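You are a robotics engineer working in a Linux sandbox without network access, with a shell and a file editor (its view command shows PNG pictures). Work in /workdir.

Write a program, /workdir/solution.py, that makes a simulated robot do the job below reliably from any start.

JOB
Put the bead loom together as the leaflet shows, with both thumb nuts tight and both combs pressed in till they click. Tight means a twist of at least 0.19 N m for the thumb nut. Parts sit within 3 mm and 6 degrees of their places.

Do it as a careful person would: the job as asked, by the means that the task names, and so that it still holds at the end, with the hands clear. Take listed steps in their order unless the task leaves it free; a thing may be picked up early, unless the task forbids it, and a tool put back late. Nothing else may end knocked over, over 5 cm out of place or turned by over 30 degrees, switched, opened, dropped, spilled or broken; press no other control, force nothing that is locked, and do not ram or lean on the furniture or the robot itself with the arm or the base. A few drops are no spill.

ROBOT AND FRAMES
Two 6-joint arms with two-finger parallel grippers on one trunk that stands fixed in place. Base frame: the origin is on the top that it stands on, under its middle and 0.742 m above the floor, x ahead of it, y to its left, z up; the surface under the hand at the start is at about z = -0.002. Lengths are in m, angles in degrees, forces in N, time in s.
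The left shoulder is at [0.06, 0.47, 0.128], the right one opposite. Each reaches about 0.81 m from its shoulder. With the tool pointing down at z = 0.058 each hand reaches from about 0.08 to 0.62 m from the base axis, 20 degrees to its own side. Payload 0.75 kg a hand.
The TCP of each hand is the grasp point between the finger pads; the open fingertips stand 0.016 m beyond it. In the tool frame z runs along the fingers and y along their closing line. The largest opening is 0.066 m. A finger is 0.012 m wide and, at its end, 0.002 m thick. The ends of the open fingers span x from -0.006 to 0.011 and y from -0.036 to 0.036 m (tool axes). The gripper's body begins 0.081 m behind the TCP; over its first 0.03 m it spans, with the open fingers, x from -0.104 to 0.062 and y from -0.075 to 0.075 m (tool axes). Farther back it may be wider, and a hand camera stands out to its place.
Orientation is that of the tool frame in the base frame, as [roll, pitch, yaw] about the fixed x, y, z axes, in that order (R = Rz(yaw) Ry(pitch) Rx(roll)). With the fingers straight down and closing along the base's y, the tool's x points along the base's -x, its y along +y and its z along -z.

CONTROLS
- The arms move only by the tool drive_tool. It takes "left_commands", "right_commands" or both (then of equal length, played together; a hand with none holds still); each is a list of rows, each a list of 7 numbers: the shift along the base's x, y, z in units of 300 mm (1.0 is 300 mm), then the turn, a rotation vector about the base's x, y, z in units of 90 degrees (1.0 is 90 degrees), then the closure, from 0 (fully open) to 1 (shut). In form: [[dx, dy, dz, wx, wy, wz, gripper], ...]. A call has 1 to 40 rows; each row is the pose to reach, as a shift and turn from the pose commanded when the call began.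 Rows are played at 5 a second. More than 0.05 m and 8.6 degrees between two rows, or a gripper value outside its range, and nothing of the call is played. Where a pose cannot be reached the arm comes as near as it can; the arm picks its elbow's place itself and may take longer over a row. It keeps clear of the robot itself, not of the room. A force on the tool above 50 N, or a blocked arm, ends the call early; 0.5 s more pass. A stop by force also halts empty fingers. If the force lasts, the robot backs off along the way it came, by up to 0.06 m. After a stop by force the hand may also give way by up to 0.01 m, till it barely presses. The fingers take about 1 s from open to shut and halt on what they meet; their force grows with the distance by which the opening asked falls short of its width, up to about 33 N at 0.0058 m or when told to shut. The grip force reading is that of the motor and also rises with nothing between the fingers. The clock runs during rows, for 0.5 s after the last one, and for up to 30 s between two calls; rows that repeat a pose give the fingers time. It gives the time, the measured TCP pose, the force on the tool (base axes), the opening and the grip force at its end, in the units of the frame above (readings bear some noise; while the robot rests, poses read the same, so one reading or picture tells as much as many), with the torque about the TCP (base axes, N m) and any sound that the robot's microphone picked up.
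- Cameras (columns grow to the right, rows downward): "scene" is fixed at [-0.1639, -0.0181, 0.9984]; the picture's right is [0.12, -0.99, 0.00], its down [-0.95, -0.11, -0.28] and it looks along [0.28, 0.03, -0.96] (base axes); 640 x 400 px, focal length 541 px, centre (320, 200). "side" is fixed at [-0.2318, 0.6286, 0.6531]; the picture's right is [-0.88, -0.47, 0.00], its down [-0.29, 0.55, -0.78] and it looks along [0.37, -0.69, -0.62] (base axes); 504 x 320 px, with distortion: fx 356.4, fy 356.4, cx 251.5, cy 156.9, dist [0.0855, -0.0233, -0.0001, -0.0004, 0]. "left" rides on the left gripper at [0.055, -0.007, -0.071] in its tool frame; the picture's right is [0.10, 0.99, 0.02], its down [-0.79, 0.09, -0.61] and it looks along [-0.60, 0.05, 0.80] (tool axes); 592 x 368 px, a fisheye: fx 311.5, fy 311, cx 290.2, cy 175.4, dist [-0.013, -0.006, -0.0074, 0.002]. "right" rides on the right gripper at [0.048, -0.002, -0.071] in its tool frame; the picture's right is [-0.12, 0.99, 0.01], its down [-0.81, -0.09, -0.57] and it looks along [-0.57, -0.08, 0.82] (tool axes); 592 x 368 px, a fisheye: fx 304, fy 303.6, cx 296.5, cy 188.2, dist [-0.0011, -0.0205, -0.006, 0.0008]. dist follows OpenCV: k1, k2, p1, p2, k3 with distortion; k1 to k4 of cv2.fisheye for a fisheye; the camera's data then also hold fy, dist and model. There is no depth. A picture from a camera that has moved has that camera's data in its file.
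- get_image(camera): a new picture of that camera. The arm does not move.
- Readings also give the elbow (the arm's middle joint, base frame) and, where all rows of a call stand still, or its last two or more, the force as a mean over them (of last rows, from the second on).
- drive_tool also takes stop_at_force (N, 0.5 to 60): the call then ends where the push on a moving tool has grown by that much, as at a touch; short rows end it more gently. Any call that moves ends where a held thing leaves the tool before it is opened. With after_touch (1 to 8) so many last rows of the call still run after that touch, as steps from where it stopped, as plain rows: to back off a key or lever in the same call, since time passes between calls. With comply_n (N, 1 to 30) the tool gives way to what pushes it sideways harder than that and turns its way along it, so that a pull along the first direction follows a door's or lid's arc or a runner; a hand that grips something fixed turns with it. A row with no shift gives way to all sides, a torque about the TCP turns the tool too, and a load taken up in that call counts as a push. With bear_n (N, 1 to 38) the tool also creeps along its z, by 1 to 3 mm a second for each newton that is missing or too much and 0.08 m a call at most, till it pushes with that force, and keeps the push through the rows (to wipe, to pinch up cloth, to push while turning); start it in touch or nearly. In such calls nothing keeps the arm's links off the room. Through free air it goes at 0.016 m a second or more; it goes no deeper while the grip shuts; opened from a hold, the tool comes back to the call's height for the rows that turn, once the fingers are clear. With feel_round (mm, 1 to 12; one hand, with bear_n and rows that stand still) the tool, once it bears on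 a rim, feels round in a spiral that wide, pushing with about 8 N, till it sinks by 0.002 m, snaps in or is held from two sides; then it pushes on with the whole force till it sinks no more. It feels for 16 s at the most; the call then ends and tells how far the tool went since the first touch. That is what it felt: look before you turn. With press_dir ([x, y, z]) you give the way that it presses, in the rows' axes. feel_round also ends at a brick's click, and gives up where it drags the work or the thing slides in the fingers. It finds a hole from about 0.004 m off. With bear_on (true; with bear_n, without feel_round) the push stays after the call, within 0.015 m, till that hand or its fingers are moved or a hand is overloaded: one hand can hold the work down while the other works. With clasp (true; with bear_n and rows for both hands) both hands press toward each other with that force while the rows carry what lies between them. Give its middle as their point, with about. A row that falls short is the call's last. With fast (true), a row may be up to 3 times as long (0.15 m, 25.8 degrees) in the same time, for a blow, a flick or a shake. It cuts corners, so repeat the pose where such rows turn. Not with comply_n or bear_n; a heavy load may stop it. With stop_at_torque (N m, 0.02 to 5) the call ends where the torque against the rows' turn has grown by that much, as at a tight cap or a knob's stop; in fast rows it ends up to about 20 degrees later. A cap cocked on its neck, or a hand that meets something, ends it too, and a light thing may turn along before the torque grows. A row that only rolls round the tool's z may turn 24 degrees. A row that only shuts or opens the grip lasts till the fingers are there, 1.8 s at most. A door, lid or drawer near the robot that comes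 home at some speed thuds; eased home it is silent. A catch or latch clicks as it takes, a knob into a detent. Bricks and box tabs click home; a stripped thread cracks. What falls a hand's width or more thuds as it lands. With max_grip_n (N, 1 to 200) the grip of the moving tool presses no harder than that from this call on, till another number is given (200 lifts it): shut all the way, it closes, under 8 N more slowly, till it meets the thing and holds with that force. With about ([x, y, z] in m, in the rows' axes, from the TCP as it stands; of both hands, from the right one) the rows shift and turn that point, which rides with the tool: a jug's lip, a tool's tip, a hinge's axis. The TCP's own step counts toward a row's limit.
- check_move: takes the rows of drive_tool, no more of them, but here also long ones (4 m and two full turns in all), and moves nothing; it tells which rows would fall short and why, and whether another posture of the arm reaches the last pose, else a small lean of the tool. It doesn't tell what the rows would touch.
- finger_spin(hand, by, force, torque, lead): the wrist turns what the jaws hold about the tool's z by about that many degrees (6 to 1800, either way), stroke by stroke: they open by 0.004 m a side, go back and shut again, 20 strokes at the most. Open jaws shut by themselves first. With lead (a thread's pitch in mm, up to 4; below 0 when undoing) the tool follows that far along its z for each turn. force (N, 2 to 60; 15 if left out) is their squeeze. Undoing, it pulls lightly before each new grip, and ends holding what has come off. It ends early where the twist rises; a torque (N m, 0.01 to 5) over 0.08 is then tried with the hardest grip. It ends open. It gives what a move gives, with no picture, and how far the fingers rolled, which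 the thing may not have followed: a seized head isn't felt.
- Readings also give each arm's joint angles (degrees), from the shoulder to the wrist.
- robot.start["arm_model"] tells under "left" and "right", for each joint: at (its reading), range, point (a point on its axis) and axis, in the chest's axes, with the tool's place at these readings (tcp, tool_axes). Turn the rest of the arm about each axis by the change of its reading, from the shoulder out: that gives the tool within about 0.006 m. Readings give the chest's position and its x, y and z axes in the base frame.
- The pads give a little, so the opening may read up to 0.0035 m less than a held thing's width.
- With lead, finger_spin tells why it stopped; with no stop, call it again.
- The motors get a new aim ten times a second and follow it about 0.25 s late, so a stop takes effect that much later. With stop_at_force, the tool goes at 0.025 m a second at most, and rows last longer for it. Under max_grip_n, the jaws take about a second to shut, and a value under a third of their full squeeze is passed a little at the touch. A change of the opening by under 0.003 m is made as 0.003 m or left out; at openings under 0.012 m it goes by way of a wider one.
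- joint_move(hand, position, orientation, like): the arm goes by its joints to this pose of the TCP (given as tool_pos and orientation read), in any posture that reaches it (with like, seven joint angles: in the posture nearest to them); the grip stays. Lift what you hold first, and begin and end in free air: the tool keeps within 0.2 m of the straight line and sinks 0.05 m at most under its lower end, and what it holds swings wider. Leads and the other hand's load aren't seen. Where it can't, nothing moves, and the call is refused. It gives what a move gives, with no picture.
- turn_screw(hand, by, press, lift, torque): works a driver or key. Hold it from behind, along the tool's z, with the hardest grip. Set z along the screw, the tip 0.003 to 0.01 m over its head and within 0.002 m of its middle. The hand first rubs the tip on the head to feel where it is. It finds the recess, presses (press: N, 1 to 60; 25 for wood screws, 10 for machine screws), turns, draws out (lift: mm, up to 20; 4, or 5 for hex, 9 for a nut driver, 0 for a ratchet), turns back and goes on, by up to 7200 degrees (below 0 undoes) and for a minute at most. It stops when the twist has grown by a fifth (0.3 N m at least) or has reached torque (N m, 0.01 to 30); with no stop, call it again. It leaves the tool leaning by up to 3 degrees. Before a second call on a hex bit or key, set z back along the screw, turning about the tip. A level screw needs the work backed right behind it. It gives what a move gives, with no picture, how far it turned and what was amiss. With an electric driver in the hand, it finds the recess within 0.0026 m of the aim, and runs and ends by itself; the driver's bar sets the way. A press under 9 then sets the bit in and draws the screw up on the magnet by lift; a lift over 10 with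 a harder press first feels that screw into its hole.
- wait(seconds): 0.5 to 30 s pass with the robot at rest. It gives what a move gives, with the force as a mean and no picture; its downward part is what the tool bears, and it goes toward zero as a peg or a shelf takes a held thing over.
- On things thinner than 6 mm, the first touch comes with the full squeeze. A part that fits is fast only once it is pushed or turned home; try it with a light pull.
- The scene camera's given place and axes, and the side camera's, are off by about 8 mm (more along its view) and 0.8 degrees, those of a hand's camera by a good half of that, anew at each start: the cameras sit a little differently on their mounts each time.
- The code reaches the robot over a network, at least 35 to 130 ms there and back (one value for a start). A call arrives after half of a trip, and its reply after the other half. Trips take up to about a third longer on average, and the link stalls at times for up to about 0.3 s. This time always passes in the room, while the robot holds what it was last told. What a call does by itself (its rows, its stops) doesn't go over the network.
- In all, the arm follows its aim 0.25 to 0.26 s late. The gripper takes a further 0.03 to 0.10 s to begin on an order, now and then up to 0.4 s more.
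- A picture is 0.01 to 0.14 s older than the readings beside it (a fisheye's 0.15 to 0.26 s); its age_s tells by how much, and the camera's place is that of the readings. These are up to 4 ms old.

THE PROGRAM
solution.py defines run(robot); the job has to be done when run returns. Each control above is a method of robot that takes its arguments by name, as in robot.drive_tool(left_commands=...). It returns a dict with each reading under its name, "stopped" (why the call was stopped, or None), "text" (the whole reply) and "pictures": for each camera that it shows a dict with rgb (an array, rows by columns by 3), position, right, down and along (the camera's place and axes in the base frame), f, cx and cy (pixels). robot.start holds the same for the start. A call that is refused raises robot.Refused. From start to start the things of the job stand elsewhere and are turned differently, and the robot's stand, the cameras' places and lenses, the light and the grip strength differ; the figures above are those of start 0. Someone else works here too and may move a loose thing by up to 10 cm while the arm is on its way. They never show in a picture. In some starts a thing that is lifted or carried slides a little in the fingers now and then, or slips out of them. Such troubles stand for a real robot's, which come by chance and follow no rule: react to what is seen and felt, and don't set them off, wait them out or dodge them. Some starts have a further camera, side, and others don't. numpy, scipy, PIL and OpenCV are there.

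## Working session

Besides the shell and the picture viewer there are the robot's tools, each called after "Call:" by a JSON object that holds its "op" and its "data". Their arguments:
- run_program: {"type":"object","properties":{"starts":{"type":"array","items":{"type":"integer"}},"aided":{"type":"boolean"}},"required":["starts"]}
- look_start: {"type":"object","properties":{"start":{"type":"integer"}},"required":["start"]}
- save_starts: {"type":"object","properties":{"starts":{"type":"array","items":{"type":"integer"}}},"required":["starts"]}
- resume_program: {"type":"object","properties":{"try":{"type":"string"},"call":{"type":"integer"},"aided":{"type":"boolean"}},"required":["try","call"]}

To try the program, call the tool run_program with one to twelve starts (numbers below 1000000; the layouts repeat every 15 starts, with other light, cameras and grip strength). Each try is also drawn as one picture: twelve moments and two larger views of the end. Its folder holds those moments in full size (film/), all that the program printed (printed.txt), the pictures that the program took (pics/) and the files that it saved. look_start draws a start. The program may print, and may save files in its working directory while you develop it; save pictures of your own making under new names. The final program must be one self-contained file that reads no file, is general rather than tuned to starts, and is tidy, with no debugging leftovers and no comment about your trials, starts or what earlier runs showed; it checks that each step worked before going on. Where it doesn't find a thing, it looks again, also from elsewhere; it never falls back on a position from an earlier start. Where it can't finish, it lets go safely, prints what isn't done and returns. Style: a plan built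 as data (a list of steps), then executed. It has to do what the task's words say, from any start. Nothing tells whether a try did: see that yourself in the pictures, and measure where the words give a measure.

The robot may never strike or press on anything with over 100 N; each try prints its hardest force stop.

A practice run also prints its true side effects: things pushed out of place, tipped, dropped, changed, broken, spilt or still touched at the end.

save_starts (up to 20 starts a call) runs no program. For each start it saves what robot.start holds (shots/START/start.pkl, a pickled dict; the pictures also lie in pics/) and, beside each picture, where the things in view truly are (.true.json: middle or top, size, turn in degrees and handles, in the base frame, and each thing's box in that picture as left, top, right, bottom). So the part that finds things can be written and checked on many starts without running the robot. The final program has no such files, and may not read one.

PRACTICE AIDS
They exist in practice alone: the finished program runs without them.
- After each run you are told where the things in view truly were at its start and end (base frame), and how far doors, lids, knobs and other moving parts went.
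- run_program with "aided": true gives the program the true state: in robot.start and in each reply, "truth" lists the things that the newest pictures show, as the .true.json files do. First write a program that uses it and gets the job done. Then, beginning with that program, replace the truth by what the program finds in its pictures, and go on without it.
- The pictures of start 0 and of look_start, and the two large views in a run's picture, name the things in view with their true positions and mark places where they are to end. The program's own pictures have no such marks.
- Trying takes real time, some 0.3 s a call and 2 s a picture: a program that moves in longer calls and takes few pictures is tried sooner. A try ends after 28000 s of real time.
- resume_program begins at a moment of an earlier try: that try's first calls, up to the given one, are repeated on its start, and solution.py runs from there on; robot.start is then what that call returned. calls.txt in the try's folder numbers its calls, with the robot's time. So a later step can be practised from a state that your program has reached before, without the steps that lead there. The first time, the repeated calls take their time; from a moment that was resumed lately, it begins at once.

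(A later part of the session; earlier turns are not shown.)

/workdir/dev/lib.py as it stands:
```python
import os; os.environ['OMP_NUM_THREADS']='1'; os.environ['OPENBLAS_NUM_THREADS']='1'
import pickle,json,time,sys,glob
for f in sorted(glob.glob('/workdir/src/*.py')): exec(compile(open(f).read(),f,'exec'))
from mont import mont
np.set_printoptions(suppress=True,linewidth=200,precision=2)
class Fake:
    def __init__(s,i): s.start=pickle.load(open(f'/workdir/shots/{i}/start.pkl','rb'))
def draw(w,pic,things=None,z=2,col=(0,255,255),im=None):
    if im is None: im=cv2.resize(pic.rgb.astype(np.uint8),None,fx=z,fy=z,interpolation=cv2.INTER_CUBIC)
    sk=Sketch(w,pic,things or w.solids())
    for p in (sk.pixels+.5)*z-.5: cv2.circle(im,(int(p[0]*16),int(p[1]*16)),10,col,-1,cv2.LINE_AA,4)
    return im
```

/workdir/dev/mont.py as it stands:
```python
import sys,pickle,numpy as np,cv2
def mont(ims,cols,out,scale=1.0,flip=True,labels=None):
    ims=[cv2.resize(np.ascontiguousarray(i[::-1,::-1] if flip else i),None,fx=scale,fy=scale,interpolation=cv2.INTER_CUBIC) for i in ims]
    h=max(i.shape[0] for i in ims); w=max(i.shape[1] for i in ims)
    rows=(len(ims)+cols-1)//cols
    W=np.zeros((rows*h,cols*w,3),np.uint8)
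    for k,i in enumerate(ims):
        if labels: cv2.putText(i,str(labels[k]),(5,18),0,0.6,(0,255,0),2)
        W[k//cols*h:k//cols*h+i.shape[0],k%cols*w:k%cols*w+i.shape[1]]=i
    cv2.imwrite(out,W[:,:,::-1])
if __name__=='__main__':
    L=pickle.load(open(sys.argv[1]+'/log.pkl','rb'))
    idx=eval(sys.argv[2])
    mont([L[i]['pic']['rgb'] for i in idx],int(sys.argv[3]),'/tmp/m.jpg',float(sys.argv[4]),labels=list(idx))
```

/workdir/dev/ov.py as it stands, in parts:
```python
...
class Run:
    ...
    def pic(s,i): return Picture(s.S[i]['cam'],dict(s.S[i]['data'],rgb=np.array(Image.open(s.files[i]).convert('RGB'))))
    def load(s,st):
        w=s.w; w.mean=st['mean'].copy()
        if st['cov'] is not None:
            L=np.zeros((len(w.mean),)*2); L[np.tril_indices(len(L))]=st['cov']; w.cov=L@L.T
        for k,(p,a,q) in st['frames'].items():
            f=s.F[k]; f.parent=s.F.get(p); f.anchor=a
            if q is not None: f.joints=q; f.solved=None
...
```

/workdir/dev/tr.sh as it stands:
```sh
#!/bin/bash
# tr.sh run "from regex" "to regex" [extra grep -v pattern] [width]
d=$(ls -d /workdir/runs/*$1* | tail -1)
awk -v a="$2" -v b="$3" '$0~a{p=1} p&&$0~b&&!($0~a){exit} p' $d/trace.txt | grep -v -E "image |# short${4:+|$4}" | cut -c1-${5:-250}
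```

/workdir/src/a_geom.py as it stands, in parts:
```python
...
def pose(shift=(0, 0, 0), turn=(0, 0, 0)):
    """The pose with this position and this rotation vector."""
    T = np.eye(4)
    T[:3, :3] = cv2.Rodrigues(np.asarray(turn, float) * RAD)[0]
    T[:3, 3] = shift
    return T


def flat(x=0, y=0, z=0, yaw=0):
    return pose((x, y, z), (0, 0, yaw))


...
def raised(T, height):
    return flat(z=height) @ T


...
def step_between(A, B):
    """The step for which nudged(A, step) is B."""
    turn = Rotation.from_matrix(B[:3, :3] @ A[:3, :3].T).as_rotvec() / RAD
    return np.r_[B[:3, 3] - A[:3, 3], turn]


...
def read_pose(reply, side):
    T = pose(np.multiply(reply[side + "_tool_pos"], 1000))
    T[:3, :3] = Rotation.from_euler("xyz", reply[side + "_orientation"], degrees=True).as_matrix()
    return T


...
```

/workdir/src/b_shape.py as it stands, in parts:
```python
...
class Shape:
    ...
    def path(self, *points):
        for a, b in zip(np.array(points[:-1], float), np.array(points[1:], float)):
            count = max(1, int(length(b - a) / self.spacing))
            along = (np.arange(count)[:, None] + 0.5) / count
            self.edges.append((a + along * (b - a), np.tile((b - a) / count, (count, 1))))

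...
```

```bash
cd /workdir && awk '/^130 /{p=1} /^164 /{p=0} /^204 /{p=1} /^232 /{p=0} p' runs/007_start0/trace.txt | grep -v -E "TRUE|image|fit " | sed -e 's/ Mz=[-0-9.]*//' | awk '/# short/{printf " %s", substr($0,7); next} {printf "\n%s", substr($0,1,130)}'; python3 dev/ov.py 007_start0 "[$(grep -A1 finger_spin runs/007_start0/trace.txt | grep -o 'pic [0-9]*' | cut -c5- | tr '\n' ,)$(grep -E '^(149|160|215|230) ' runs/007_start0/trace.txt | grep -o 'pic [0-9]*' | cut -c5- | tr '\n' ,)][-4:]" r
```

```text
130  right=10 bear_n=4 t=175.1 p=[0.1418, -0.0426, 0.0511] F=[0.4, 1.3, 7.2] w=0.0258  
    # borne [ 0.24  0.39  6.34 -0.71  0.11  0.1 ]
132  right=2 t=177.7 p=[0.1419, -0.0428, 0.0511] F=[0.1, -2.9, -0.2] w=0.0346  
133  right=5 t=179.3 p=[0.1425, -0.0402, 0.0764] F=[0.3, 3.0, -4.8] w=0.0346   short [-0.84 -2.19  4.69] 2.1
134  right=3 t=180.6 p=[0.1421, -0.0401, 0.0894] F=[-0.4, 0.6, -6.3] w=0.0657   short [-0.53 -1.05  4.91] 2.25
    # seated [ -0.05   0.63   5.72  -1.11  -1.9  120.11]
136  right=5 t=182.7 p=[0.1417, -0.043, 0.0633] F=[-0.5, 1.5, 4.2] w=0.0369   short [ 0.27 -0.26 -2.03] 2.11
137  right=5 t=184.3 p=[0.1432, -0.0436, 0.0509] F=[0.2, 2.5, 4.6] w=0.0369   short [-1.26  0.33 -1.6 ] 2.58
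138  right=1 t=185.2 p=[0.1436, -0.0435, 0.0564] F=[-0.1, -0.5, -5.7] w=0.0369  
139  right=3 t=186.5 p=[0.1432, -0.0429, 0.0521] F=[0.0, 1.1, 3.9] w=0.0369   short [-1.26 -0.37 -2.79] 2.83
140  right=1 t=187.4 p=[0.1421, -0.0444, 0.0556] F=[0.4, -0.1, -6.2] w=0.0369  
141  right=3 t=188.6 p=[0.1425, -0.0439, 0.0503] F=[0.5, 2.1, 4.4] w=0.0369   short [-0.56  0.63 -0.99] 3.13
142  right=1 t=189.5 p=[0.1422, -0.0417, 0.0561] F=[0.1, -0.4, -5.4] w=0.0369  
143  right=3 t=190.7 p=[0.1411, -0.0444, 0.0489] F=[0.5, 4.4, 2.6] w=0.0369   short [0.82 1.14 0.42] 3.22
144  right=1 t=191.6 p=[0.1423, -0.0441, 0.0546] F=[-0.1, -0.2, -6.0] w=0.0369  
145  right=3 t=192.9 p=[0.1416, -0.0454, 0.048] F=[0.1, 2.7, 3.1] w=0.0369   short [0.31 2.15 1.33] 3.23
146  right=1 t=193.7 p=[0.1419, -0.0448, 0.0539] F=[-0.4, 0.7, -5.9] w=0.0369  
147  right=3 t=195.0 p=[0.1423, -0.0444, 0.0493] F=[0.2, 1.9, 4.9] w=0.0369   short [-0.39  1.17  0.04] 3.3
148 finger_spin hand=right by=90 force=12 torque=0.26 lead=1 t=203.2 p=[0.1409, -0.044, 0.0489] F=[-1.4, -3.2, 2.0] w=0.041  ['fin
150  right=3 t=204.6 p=[0.1405, -0.0465, 0.0534] F=[0.1, 1.1, -6.9] w=0.0372  
151  right=14 t=208.1 p=[0.1395, -0.0437, 0.0694] F=[-0.3, 1.0, -5.8] w=0.0372   short [ 1.68  1.71 10.67] 0.0
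    # spun [ -0.12   0.45   5.61  -1.35  -2.19 120.1 ]
153  right=3 t=209.8 p=[0.142, -0.0456, 0.0611] F=[-0.7, -3.8, 0.5] w=0.0372   short [-0.45  1.76  0.26] 0.84
154  right=4 t=211.3 p=[0.1423, -0.0449, 0.0519] F=[-0.6, 1.0, 4.0] w=0.0372   short [-0.78  1.07 -2.51] 1.6
155  right=1 t=212.1 p=[0.1424, -0.0438, 0.0575] F=[0.1, -0.2, -5.4] w=0.0372  
156  right=4 t=213.6 p=[0.1417, -0.0458, 0.0504] F=[0.6, 1.3, 4.1] w=0.0372   short [-0.24  2.02 -0.99] 2.01
157  right=1 t=214.5 p=[0.1413, -0.0444, 0.0567] F=[0.5, 0.3, -6.0] w=0.0372  
158  right=3 t=215.7 p=[0.1415, -0.0444, 0.0501] F=[0.1, 1.3, 3.4] w=0.0372   short [-0.07  0.66 -0.69] 2.33
159 finger_spin hand=right by=720 force=12 torque=0.26 lead=1 t=280.1 p=[0.1426, -0.0486, 0.0525] F=[0.1, 0.4, 2.2] w=0.065 the tw
161  right=3 t=281.5 p=[0.1416, -0.0486, 0.0637] F=[-0.3, 1.2, -6.0] w=0.0369  
162  right=20 t=286.1 p=[0.1411, -0.0404, 0.0785] F=[0.1, 0.6, -3.2] w=0.0369   short [-0.48 -0.65  1.42] 0.0
    # spun [ -0.08   0.71   4.78  -0.4   -2.29 120.1 ]
204  left=10 bear_n=4 t=344.3 p=[0.1417, 0.0579, 0.0533] F=[-0.5, 1.2, 4.2] w=0.0258  
    # borne [-0.42  0.16  6.12  1.05  0.66 -0.41]
206  left=2 t=346.0 p=[0.1417, 0.0579, 0.0533] F=[-1.5, 0.6, 1.1] w=0.035  
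207  left=5 t=347.6 p=[0.1423, 0.058, 0.0792] F=[-0.1, 0.4, -5.8] w=0.035   short [-0.17  0.34  4.27] 0.0
208  left=3 t=348.9 p=[0.1425, 0.0577, 0.0943] F=[-0.4, 0.5, -5.3] w=0.0661   short [-0.15 -0.09  2.82] 0.71
    # seated [  0.7    0.66   6.77   2.19   0.96 -90.29]
210  left=5 t=351.1 p=[0.1436, 0.0622, 0.0675] F=[0.4, -2.4, 3.4] w=0.0369   short [-1.84 -3.33 -2.5 ] 1.16
211  left=5 t=352.8 p=[0.1412, 0.0598, 0.052] F=[0.9, -2.1, 3.7] w=0.0369   short [ 0.22 -1.22  0.93] 1.8
212  left=1 t=353.6 p=[0.1415, 0.0589, 0.0616] F=[-0.6, 1.0, -6.1] w=0.0369  
213  left=4 t=355.1 p=[0.1413, 0.0587, 0.0533] F=[0.7, -1.6, 4.3] w=0.0369   short [ 0.12 -0.17 -0.35] 2.1
214 finger_spin hand=left by=90 force=12 torque=0.26 lead=1 t=363.0 p=[0.1411, 0.0589, 0.0529] F=[0.4, -3.4, 4.6] w=0.0414  ['fing
216  left=3 t=364.4 p=[0.1413, 0.0619, 0.0589] F=[-0.1, 0.8, -5.8] w=0.0376  
217  left=14 t=367.9 p=[0.1422, 0.0595, 0.0736] F=[0.0, 0.6, -5.1] w=0.0376   short [-0.75 -2.57  8.81] 0.0
    # spun [ -0.01   0.77   6.16   1.95   4.32 -90.26]
219  left=3 t=369.7 p=[0.1416, 0.0615, 0.0646] F=[1.4, -2.8, 2.9] w=0.0376   short [ 0.15 -1.42 -0.03] 0.82
220  left=5 t=371.4 p=[0.1413, 0.0616, 0.0515] F=[1.0, -2.7, 4.9] w=0.0376   short [ 0.16 -1.69  1.  ] 1.56
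221  left=1 t=372.2 p=[0.1405, 0.0608, 0.0601] F=[0.6, 0.0, -5.8] w=0.0376  
222  left=3 t=373.5 p=[0.1405, 0.0596, 0.0516] F=[-0.5, 0.4, 2.9] w=0.0376   short [1.03 0.1  1.05] 1.89
223  left=1 t=374.4 p=[0.1412, 0.0612, 0.0599] F=[0.1, 1.0, -5.4] w=0.0376  
224  left=3 t=375.6 p=[0.1409, 0.0612, 0.0521] F=[0.4, -2.3, 3.5] w=0.0376   short [ 0.45 -1.46  0.36] 2.32
225  left=1 t=376.5 p=[0.1404, 0.0613, 0.0622] F=[0.7, -0.2, -5.6] w=0.0376  
226  left=4 t=378.0 p=[0.1399, 0.0613, 0.0537] F=[-0.3, -1.4, 4.4] w=0.0376   short [ 1.53 -1.66 -1.21] 2.49
227  left=1 t=378.8 p=[0.1418, 0.0613, 0.0608] F=[-1.0, 0.2, -5.5] w=0.0376  
228  left=4 t=380.3 p=[0.1413, 0.0596, 0.0514] F=[-0.7, -1.3, 4.4] w=0.0376   short [0.02 0.01 1.06] 2.72
229 finger_spin hand=left by=720 force=12 torque=0.26 lead=1 t=427.8 p=[0.1443, 0.0598, 0.0356] F=[0.2, -6.1, 5.2] w=0.0433 the gr
231  left=3 t=429.2 p=[0.1456, 0.0634, 0.0437] F=[-0.5, 0.2, -6.0] w=0.0372  
```

View /tmp/m.jpg

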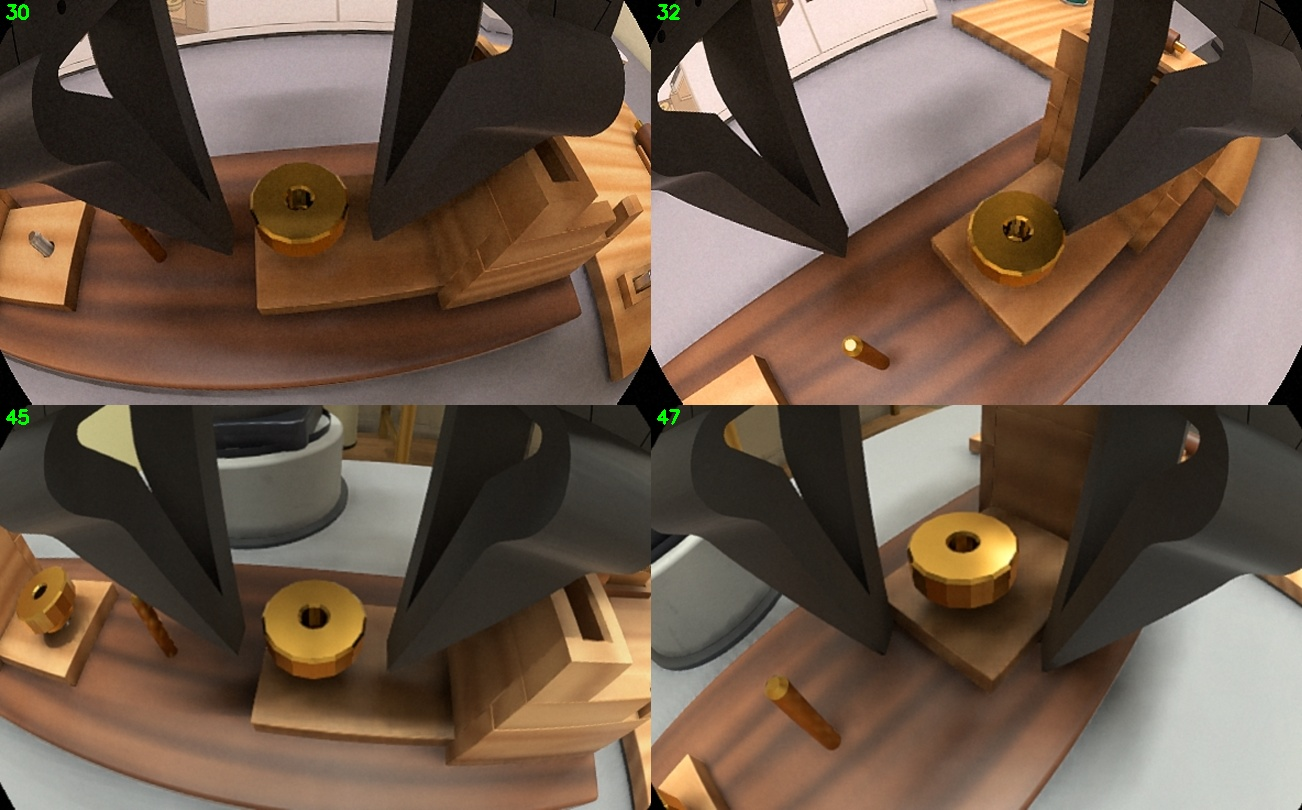

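```bash
cd /workdir && python3 - <<'EOF'
import sys; sys.path.insert(0,'dev')
from ov import *
r=Run('007_start0'); ims=[]
for i,c,h in ((45,(592-47,368-178),45),(47,(592-283,368-150),70),(45,(592-283,368-205),70),(32,(592-330,368-215),70)):
    im=cv2.getRectSubPix(r.pic(i).rgb.astype(np.uint8),(2*h,2*h),c); ims.append(cv2.resize(np.uint8(255*(im/255.)**.6),(400,400),interpolation=cv2.INTER_CUBIC))
mont(ims,4,'/tmp/m.jpg',1)
EOF
dev/tr.sh 007 "STEP right comb" "STEP right spool" " (left|right)=[0-9]+ t=.*  $|  fit |check|TRUE" 200 | head -50; python3 -c "
import json;d=json.load(open('/workdir/shots/0/pics/000_scene.true.json'));d=d if isinstance(d,list) else d.get('things',d)
for t in d: print({k:v for k,v in t.items() if k not in('box','yaw','tilt')})" | sort -u -k2,3
```

```text
    # STEP right comb
    # grip 26.69 90.6 0
    # pick miss seen [ 1.19 -0.17 -1.72  0.04  0.04 -0.31]
    # in hand [-0.2   0.02  0.1  -0.19 -0.55 -0.04]
    # hover [-0.41  0.37  8.87  0.01  0.12 -0.17]
    # touch [-0.66  0.13  1.61  0.    0.12 -0.18]
    # down [-0.6  -0.6  -2.29 -0.1   0.13 -0.18]
260  right=10 bear_n=15 t=473.7 p=[0.1331, -0.1034, 0.0935] F=[-1.1, -2.6, 19.4] Mz=-0.07 w=0.0042  
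    # pressed [-0.58  1.27 -8.5   0.7   0.02 -0.37]
261  right=10 bear_n=26 t=476.4 p=[0.1308, -0.1028, 0.0834] F=[-5.1, -9.0, 23.1] Mz=-0.14 w=0.0042  
    # pressed [ -3.05   2.29 -18.59   1.4    0.21  -0.35]
262  right=10 bear_n=38 t=479.1 p=[0.13, -0.1029, 0.0818] F=[-7.0, -13.2, 43.6] Mz=0.03 w=0.0042  
    # pressed [ -3.92   2.46 -20.18   1.91   0.3   -0.24]
    # seen [ -3.92   2.46 -20.18   1.91   0.3   -0.24]
    # seated [ -0.5   -1.47 -35.53  -0.14   0.5    0.33]
    # STEP left comb
    # grip 7.13 -82.12 0
    # pick miss seen [-0.92  0.07  0.45  0.    0.02 -0.03]
    # in hand [-0.82 -0.12  1.88  0.65 -1.02  0.85]
    # hover [-0.32 -0.84 10.16 -0.01 -0.06 -0.  ]
    # hover [ 0.41  0.48  8.72  0.36  0.02 -0.06]
    # touch [-0.99 -0.25  1.6   0.18  0.09  0.04]
    # down [-1.21  0.49 -2.5   0.19  0.07  0.1 ]
303  left=10 bear_n=15 t=536.3 p=[0.1464, 0.1047, 0.0755] F=[-1.2, 0.9, 15.4] Mz=0.09 w=0.0042  
    # pressed [ -1.46  -4.81 -29.02  -1.05   0.06   0.46]
304  left=10 bear_n=26 t=539.0 p=[0.1521, 0.1006, 0.0578] F=[2.2, -5.3, 19.3] Mz=0.14 w=0.0042  
    # pressed [  5.34  -9.45 -46.45  -2.32  -0.35   1.19]
305  left=10 bear_n=38 t=541.6 p=[0.1574, 0.1007, 0.0383] F=[1.2, 10.9, 38.9] Mz=0.04 w=0.0042  
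    # pressed [ 11.86  -9.36 -65.94  -2.99  -1.26   1.03]
    # seen [ 11.6   -9.66 -66.43  -2.53  -3.79   4.15]
308  left=6 t=544.7 p=[0.1568, 0.0974, 0.0352] F=[0.2, 6.8, -2.0] Mz=0.03 w=0.0152 stopped in row 2 (left hand): the force on the tool passed its limit at 68 N (the readings are from after the stop) [
    # seated [-13.44 -11.29 -66.76  -3.79   3.2    4.32]
    # STEP right roller
    # grip 44.29 0.82 0
    # pick miss seen [-0.25 -0.38  0.27 -0.08  0.09 -0.02]
    # TROUBLE the fingers missed it
    # STEP left roller
    # TROUBLE it is out of reach
{'name': 'brooch back', 'centre': [0.361, 0.37, 0.033], 'size': [0.032, 0.032, 0.031], 'foot_top_z': [0.018, 0.048]}
{'name': 'left loom parts board', 'centre': [0.134, 0.276, 0.008], 'size': [0.157, 0.252, 0.021], 'foot_top_z': [-0.002, 0.018]}
{'name': 'loom base', 'centre': [0.138, 0.01, 0.024], 'size': [0.314, 0.094, 0.052], 'foot_top_z': [-0.002, 0.05]}
{'name': 'loom end', 'centre': [0.181, 0.246, 0.042], 'size': [0.117, 0.059, 0.063], 'foot_top_z': [0.01, 0.073]}
{'name': 'loom leaflet', 'centre': [0.421, 0.037, 0.13], 'size': [0.42, 0.193, 0.265], 'foot_top_z': [-0.002, 0.263]}
{'name': 'right loom parts board', 'centre': [0.193, -0.258, 0.008], 'size': [0.157, 0.252, 0.021], 'foot_top_z': [-0.002, 0.018]}
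{'name': 'roller', 'centre': [0.127, 0.32, 0.02], 'size': [0.021, 0.063, 0.021], 'foot_top_z': [0.01, 0.031]}
{'name': 'steel bench block', 'centre': [0.361, 0.37, 0.011], 'size': [0.09, 0.09, 0.027], 'foot_top_z': [-0.002, 0.025]}
{'name': 'thread spool', 'centre': [0.283, -0.3, 0.031], 'size': [0.029, 0.029, 0.042], 'foot_top_z': [0.01, 0.052]}
{'name': 'thumb nut', 'centre': [0.039, 0.307, 0.022], 'size': [0.027, 0.027, 0.015], 'foot_top_z': [0.014, 0.029]}
{'name': 'warp comb', 'centre': [0.056, 0.228, 0.022], 'size': [0.005, 0.048, 0.023], 'foot_top_z': [0.01, 0.033]}
{'name': 'wire jig plate', 'centre': [0.451, -0.324, 0.006], 'size': [0.237, 0.148, 0.016], 'foot_top_z': [-0.002, 0.014]}
```

View /tmp/m.jpg

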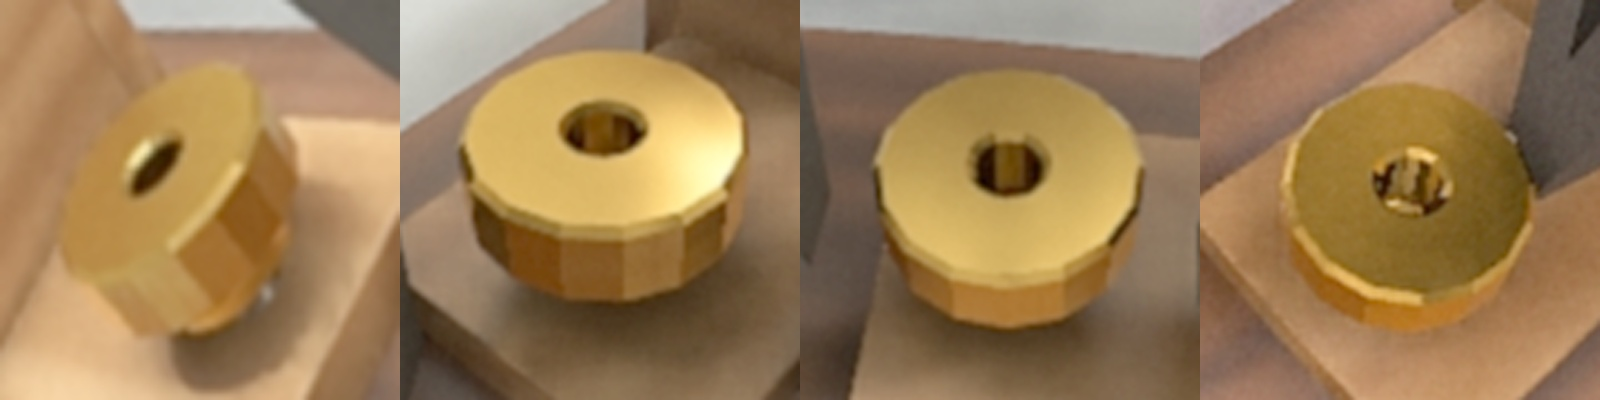

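```bash
cd /workdir && awk '/image/{p=$5} /fit .*base/{ b="";e=""; for(i=6;i<=NF;i++){ if($i~/^base/) b=substr($i,6); } printf "%s:%s(%s)c%s ", p,$2,b,$4}' runs/007_start0/trace.txt; echo; dev/tr.sh 007 "STEP right roller" "STEP right spool" "  fit |TRUE" 170 | grep -E "check|w=0.0[01]|TROUBLE" | head -12; cat dev/fing.py | head -30; cat dev/lib.py
```

```text
:0.63(0.67/172)c1 0:0.74(0.86/97)c12 1:0.72(0.86/113)c23 2:0.69(0.68/208)c8 3:0.71(0.67/89)c3 4:0.73(0.69/61)c2 5:0.72(0.72/28)c1 6:0.57(0.73/101)c24 7:0.67(0.76/188)c7 8:0.68(0.74/220)c3 9:0.66(0.69/207)c3 10:0.72(0.70/242)c1 11:0.69(0.69/183)c12 12:0.73(0.66/126)c4 13:0.69(0.50/91)c2 14:0.77(0.77/57)c3 15:0.54(0.56/110)c17 16:0.58(0.63/111)c16 17:0.62(0.70/105)c7 18:0.66(0.76/111)c5 19:0.70(0.79/116)c11 20:0.71(0.73/136)c2 21:0.70(0.81/114)c7 22:0.65(0.60/113)c21 23:0.65(0.73/63)c8 24:0.64(0.64/46)c6 25:0.72(0.81/50)c6 26:0.69(0.78/127)c12 27:0.67(0.77/108)c3 28:0.64(0.72/103)c5 29:0.75(0.85/177)c8 31:0.73(0.82/131)c5 33:0.75(0.87/145)c15 34:0.45(0.34/122)c63 35:0.56(0.21/84)c10 36:0.60(0.29/70)c7 37:0.58(0.41/74)c13 38:0.63(0.71/109)c7 39:0.62(0.78/104)c4 40:0.63(0.84/100)c2 41:0.61(0.79/97)c1 42:0.55(0.74/94)c2 43:0.57(0.73/94)c2 44:0.68(0.87/167)c21 46:0.61(0.71/118)c21 48:0.19(0.25/133)c16 49:0.39(0.17/129)c2 50:0.54(0.16/72)c4 51:0.49(0.19/61)c2 52:0.61(0.26/15)c3 53:0.33(0.09/119)c10 54:0.31(0.13/162)c11 55:0.30(0.10/209)c2 56:0.27(0.17/150)c3 57:0.26(0.26/164)c7 58:0.26(0.22/121)c31 59:0.29(0.20/93)c20 60:0.51(0.32/79)c25 61:0.21(0.15/84)c17 62:0.21(0.13/100)c21 63:0.18(0.18/97)c22 64:0.16(0.14/88)c6 65:0.15(0.14/92)c2 66:0.72(0.04/18)c5 69:0.59(0.07/40)c7 70:0.41(0.19/92)c12 75:0.22(0.11/87)c3 76:0.20(0.24/86)c23 77:0.23(0.17/95)c11 78:0.20(0.13/127)c16 
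312 check every row is in reach
    # TROUBLE the fingers missed it
334 check left hand would fall short: row 4 (row 4: the arm would meet the robot's body; short by 0.038 m and 1.0 degrees; no clear posture reaches the last pos
335 check left hand would fall short: row 4 (row 4: the arm would meet the robot's body; short by 0.038 m and 1.0 degrees; no clear posture reaches the last pos
336 check left hand would fall short: row 6 (row 6: the arm would meet the robot's body; short by 0.033 m and 1.0 degrees; no clear posture reaches the last pos
337 check left hand would fall short: row 4 (row 4: the arm would meet the robot's body; short by 0.035 m and 1.0 degrees; no clear posture reaches the last pos
338 check left hand would fall short: row 5 (row 5: the arm would meet the robot's body; short by 0.029 m and 1.0 degrees; no clear posture reaches the last pos
339 check left hand would fall short: row 5 (row 5: the arm would meet the robot's body; short by 0.015 m and 0.0 degrees; no clear posture reaches the last pos
    # TROUBLE it is out of reach
from lib0 import *
from scipy.optimize import least_squares
from scipy import ndimage as ndi
data=[]
for i in range(1,15):
    s=pickle.load(open(f'shots/{i}/start.pkl','rb'))
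    for h in SIDES: data.append(((i,h),s,s['pictures'][h]))
for run in('003_start0','003_start15'):
    for l in pickle.load(open(f'runs/{run}/log.pkl','rb')):
        if l['tag']=='finger': data.append(((run,l['cam']),l['read'],l['pic']))
keys=['xa','xb','ya','xa1','ya1','yc','xc1','yc1','zt']
PAR.update(xa=-4,xb=8,xa1=-12,ya1=3,xc1=14,yc1=16)
W={};pics=[]
for k in PAR: PAR[k]+=np.random.rand()*1e-2
for k,o,p in data:
    h=k[1]; pic=Picture(h,p); pics.append(pic)
    if k not in W:
        w=W[k]=World(); w.t=Frame(w); c=w.cameras[h]=Frame(w); c.put(w.t,inv(read_pose(o,h))@pic.given,[3,3,3,.35,.35,.35])
        w.things=[Frame(w,finger_shape(g)) for g in(-1,1)]
def setw(w,o,h):
    for g,f in zip((-1,1),w.things): f.shape=finger_shape(g); f.put(w.t,flat(y=g*o[h+'_grip_width']*500),np.zeros(6))
sp=np.array([2.5,2.5,2.5,.3,.3,.3])
for it in range(7):
    H=np.eye(len(keys))*1e-2; b=np.zeros(len(keys)); acc={}; ms=[]
    for (k,o,p),pic in zip(data,pics):
        w=W[k]; h=k[1]; setw(w,o,h); c=w.cameras[h]
        if k not in acc:
            w.forget(c.slot,sp); ms.append(w.fit(pic,w.things,0.05)[0]); pic.maps={}; acc[k]=[]
        sk=Sketch(w,pic,w.things); off,st=pic.crossings(sk.pixels,sk.normals,8); wd=max(.8,4-it)
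        od=st*np.exp(-.5*(off/wd)**2); goal=(od*off).sum(1)/(od.sum(1)+1e-9); wt=od.sum(1)/(od.sum(1)+.25)*sk.weights*.5
import os; os.environ['OMP_NUM_THREADS']='1'; os.environ['OPENBLAS_NUM_THREADS']='1'
import pickle,json,time,sys,glob
for f in sorted(glob.glob('/workdir/src/*.py')): exec(compile(open(f).read(),f,'exec'))
from mont import mont
np.set_printoptions(suppress=True,linewidth=200,precision=2)
class Fake:
    def __init__(s,i): s.start=pickle.load(open(f'/workdir/shots/{i}/start.pkl','rb'))
def draw(w,pic,things=None,z=2,col=(0,255,255),im=None):
    if im is None: im=cv2.resize(pic.rgb.astype(np.uint8),None,fx=z,fy=z,interpolation=cv2.INTER_CUBIC)
    sk=Sketch(w,pic,things or w.solids())
    for p in (sk.pixels+.5)*z-.5: cv2.circle(im,(int(p[0]*16),int(p[1]*16)),10,col,-1,cv2.LINE_AA,4)
    return im
```

```bash
cd /workdir && python3 - <<'EOF'
import json,glob,numpy as np
P=[]
for i in range(15):
    seen={}
    for f in glob.glob(f'shots/{i}/pics/*.true.json'):
        d=json.load(open(f)); d=d if isinstance(d,list) else d.get('things',d)
        for t in d:
            if t['name']=='roller': seen[t['centre'][1]>0]=(t['centre'],t['yaw'])
    for k,(c,y) in seen.items(): P.append((round(c[0]*1e3),round(abs(c[1])*1e3),round(c[2]*1e3),int((y%180-90)*(1 if k else -1)),i))
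P.sort(key=lambda p:-p[1]); print(P)
EOF
cat src/a_geom.py > solution.py; cat >> solution.py <<'EOF'
import re
DOWN=pose(turn=(0,180,0))
def run(robot):
    side='left'; o=read_pose(robot.start,side)
    def short(T,yaw,g=0.5):
        rows=[(step_between(o,X)/np.repeat([300,90],3)).tolist()+[g] for X in (flat(150,250,150,yaw/2)@DOWN,raised(T,140),T)]
        m=re.findall(r'short by ([0-9.]+)',robot.check_move(left_commands=rows)['text'])
        return round(float(m[-1])*1e3) if m else 0
    for y in (300,310,320,340):
        print('y',y,[short(flat(x,y,25)@DOWN,0) for x in (60,100,130,160,180,200,220)])
    print('open',[short(flat(130,315,25)@DOWN,0,g) for g in (0,.5,1)])
    for p in ((115,325,16),(150,335,16),(175,340,16)):
        for yaw in (0,-179):
            print(p,yaw,[[short(flat(*p)@pose(turn=(roll,0,0))@pose(turn=(0,lean,0))@flat(yaw=yaw)@DOWN@pose((-4.5,0,-12)),yaw) for lean in (0,15,25,35)] for roll in (0,8,16,24)])
    robot.drive_tool(right_commands=[[0,0,0,0,0,-i/11,0] for i in range(1,8)])
    robot.drive_tool(left_commands=[[-.05*i,.03*i,-.04*i,0,0,0,0] for i in range(1,12)]); robot.get_image(camera='left'); robot.get_image(camera='side'); robot.get_image(camera='scene')
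EOF
```

```text
[(180, 340, 18, 4, 14), (168, 334, 15, -2, 10), (158, 332, 17, 3, 4), (120, 331, 19, 8, 7), (127, 330, 21, 8, 5), (185, 329, 22, 2, 13), (176, 327, 16, 4, 3), (160, 327, 21, 0, 6), (146, 326, 11, 1, 8), (169, 324, 21, -3, 12), (114, 323, 21, 6, 12), (160, 321, 16, -2, 3), (136, 321, 21, 4, 11), (127, 320, 20, 8, 0), (100, 318, 20, 13, 9), (162, 318, 20, -6, 9), (144, 317, 22, -4, 2), (183, 317, 21, -3, 11), (132, 314, 20, 2, 1), (116, 312, 11, 5, 8), (175, 311, 22, -3, 2), (167, 307, 21, -11, 5), (173, 307, 21, 0, 6), (177, 306, 20, -4, 1), (137, 306, 15, 3, 10), (193, 303, 17, -5, 4), (140, 303, 22, 6, 13), (194, 302, 20, -1, 0), (182, 296, 19, -5, 7), (131, 293, 18, 2, 14)]
```

Call:
{"op": "run_program", "data": {"starts": [0], "aided": true}}

```text
start 0: the program ran to its end; ended at 25 s after 132 calls; force stops 0; side effects: none; picture: runs/008_start0/film.png
truly, at the start (base frame, m): loom base middle [0.138, 0.01, 0.024], turned -85.0 degrees; loom end middle [0.181, 0.246, 0.042], turned 8.0 degrees; roller middle [0.127, 0.32, 0.02], turned -82.0 degrees; loom end middle [0.236, -0.221, 0.042], turned 1.0 degrees; roller middle [0.194, -0.302, 0.02], turned -89.0 degrees; thread spool middle [0.283, -0.3, 0.031], turned -89.0 degrees; warp comb middle [0.056, 0.228, 0.022], turned 8.0 degrees; thumb nut middle [0.039, 0.307, 0.022], turned 98.0 degrees; warp comb middle [0.109, -0.223, 0.022], turned 1.0 degrees; thumb nut middle [0.105, -0.304, 0.022], turned 91.0 degrees; loom leaflet middle [0.421, 0.037, 0.13], turned -87.0 degrees; right loom parts board middle [0.193, -0.258, 0.008], turned -89.0 degrees; brooch back middle [0.361, 0.37, 0.033], turned -84.0 degrees; left loom parts board middle [0.134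, 0.276, 0.008], turned -82.0 degrees; wire jig plate middle [0.451, -0.324, 0.006], turned -84.0 degrees; steel bench block middle [0.361, 0.37, 0.011], turned -84.0 degrees
truly, at the end (base frame, m): loom base middle [0.138, 0.01, 0.024], turned -85.0 degrees; loom end middle [0.181, 0.246, 0.042], turned 8.0 degrees; roller middle [0.127, 0.32, 0.02], turned -82.0 degrees; loom end middle [0.236, -0.221, 0.042], turned 1.0 degrees; roller middle [0.194, -0.302, 0.02], turned -89.0 degrees; thread spool middle [0.283, -0.3, 0.031], turned -89.0 degrees; warp comb middle [0.056, 0.228, 0.022], turned 8.0 degrees; thumb nut middle [0.039, 0.307, 0.022], turned 98.0 degrees; warp comb middle [0.109, -0.223, 0.022], turned 1.0 degrees; thumb nut middle [0.105, -0.304, 0.022], turned 91.0 degrees; left loom parts board middle [0.134, 0.276, 0.008], turned -82.0 degrees; loom leaflet middle [0.421, 0.037, 0.13], turned -87.0 degrees; brooch back middle [0.361, 0.37, 0.033], turned -84.0 degrees; steel bench block middle [0.361, 0.37, 0.011], turned -84.0 degrees; right loom parts board middle [0.193, -0.258, 0.008], turned -89.0 degrees; wire jig plate middle [0.451, -0.324, 0.006], turned -84.0 degrees
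y 300 [15, 0, 0, 0, 0, 0, 0]
y 310 [44, 22, 0, 0, 0, 0, 0]
y 320 [65, 39, 30, 0, 0, 0, 0]
y 340 [77, 71, 72, 40, 10, 0, 0]
open [19, 19, 19]
(115, 325, 16) 0 [[42, 39, 31, 26], [25, 16, 0, 0], [0, 0, 0, 0], [0, 0, 0, 0]]
(115, 325, 16) -179 [[29, 25, 24, 16], [10, 4, 0, 0], [0, 0, 0, 0], [0, 0, 0, 0]]
(150, 335, 16) 0 [[36, 16, 0, 0], [17, 0, 0, 0], [0, 0, 0, 0], [0, 0, 0, 0]]
(150, 335, 16) -179 [[32, 21, 6, 0], [18, 0, 0, 0], [0, 0, 0, 0], [0, 0, 0, 0]]
(175, 340, 16) 0 [[9, 0, 0, 0], [0, 0, 0, 0], [0, 0, 0, 0], [0, 0, 0, 0]]
(175, 340, 16) -179 [[14, 0, 0, 0], [0, 0, 0, 0], [0, 0, 0, 0], [0, 0, 0, 0]]
```

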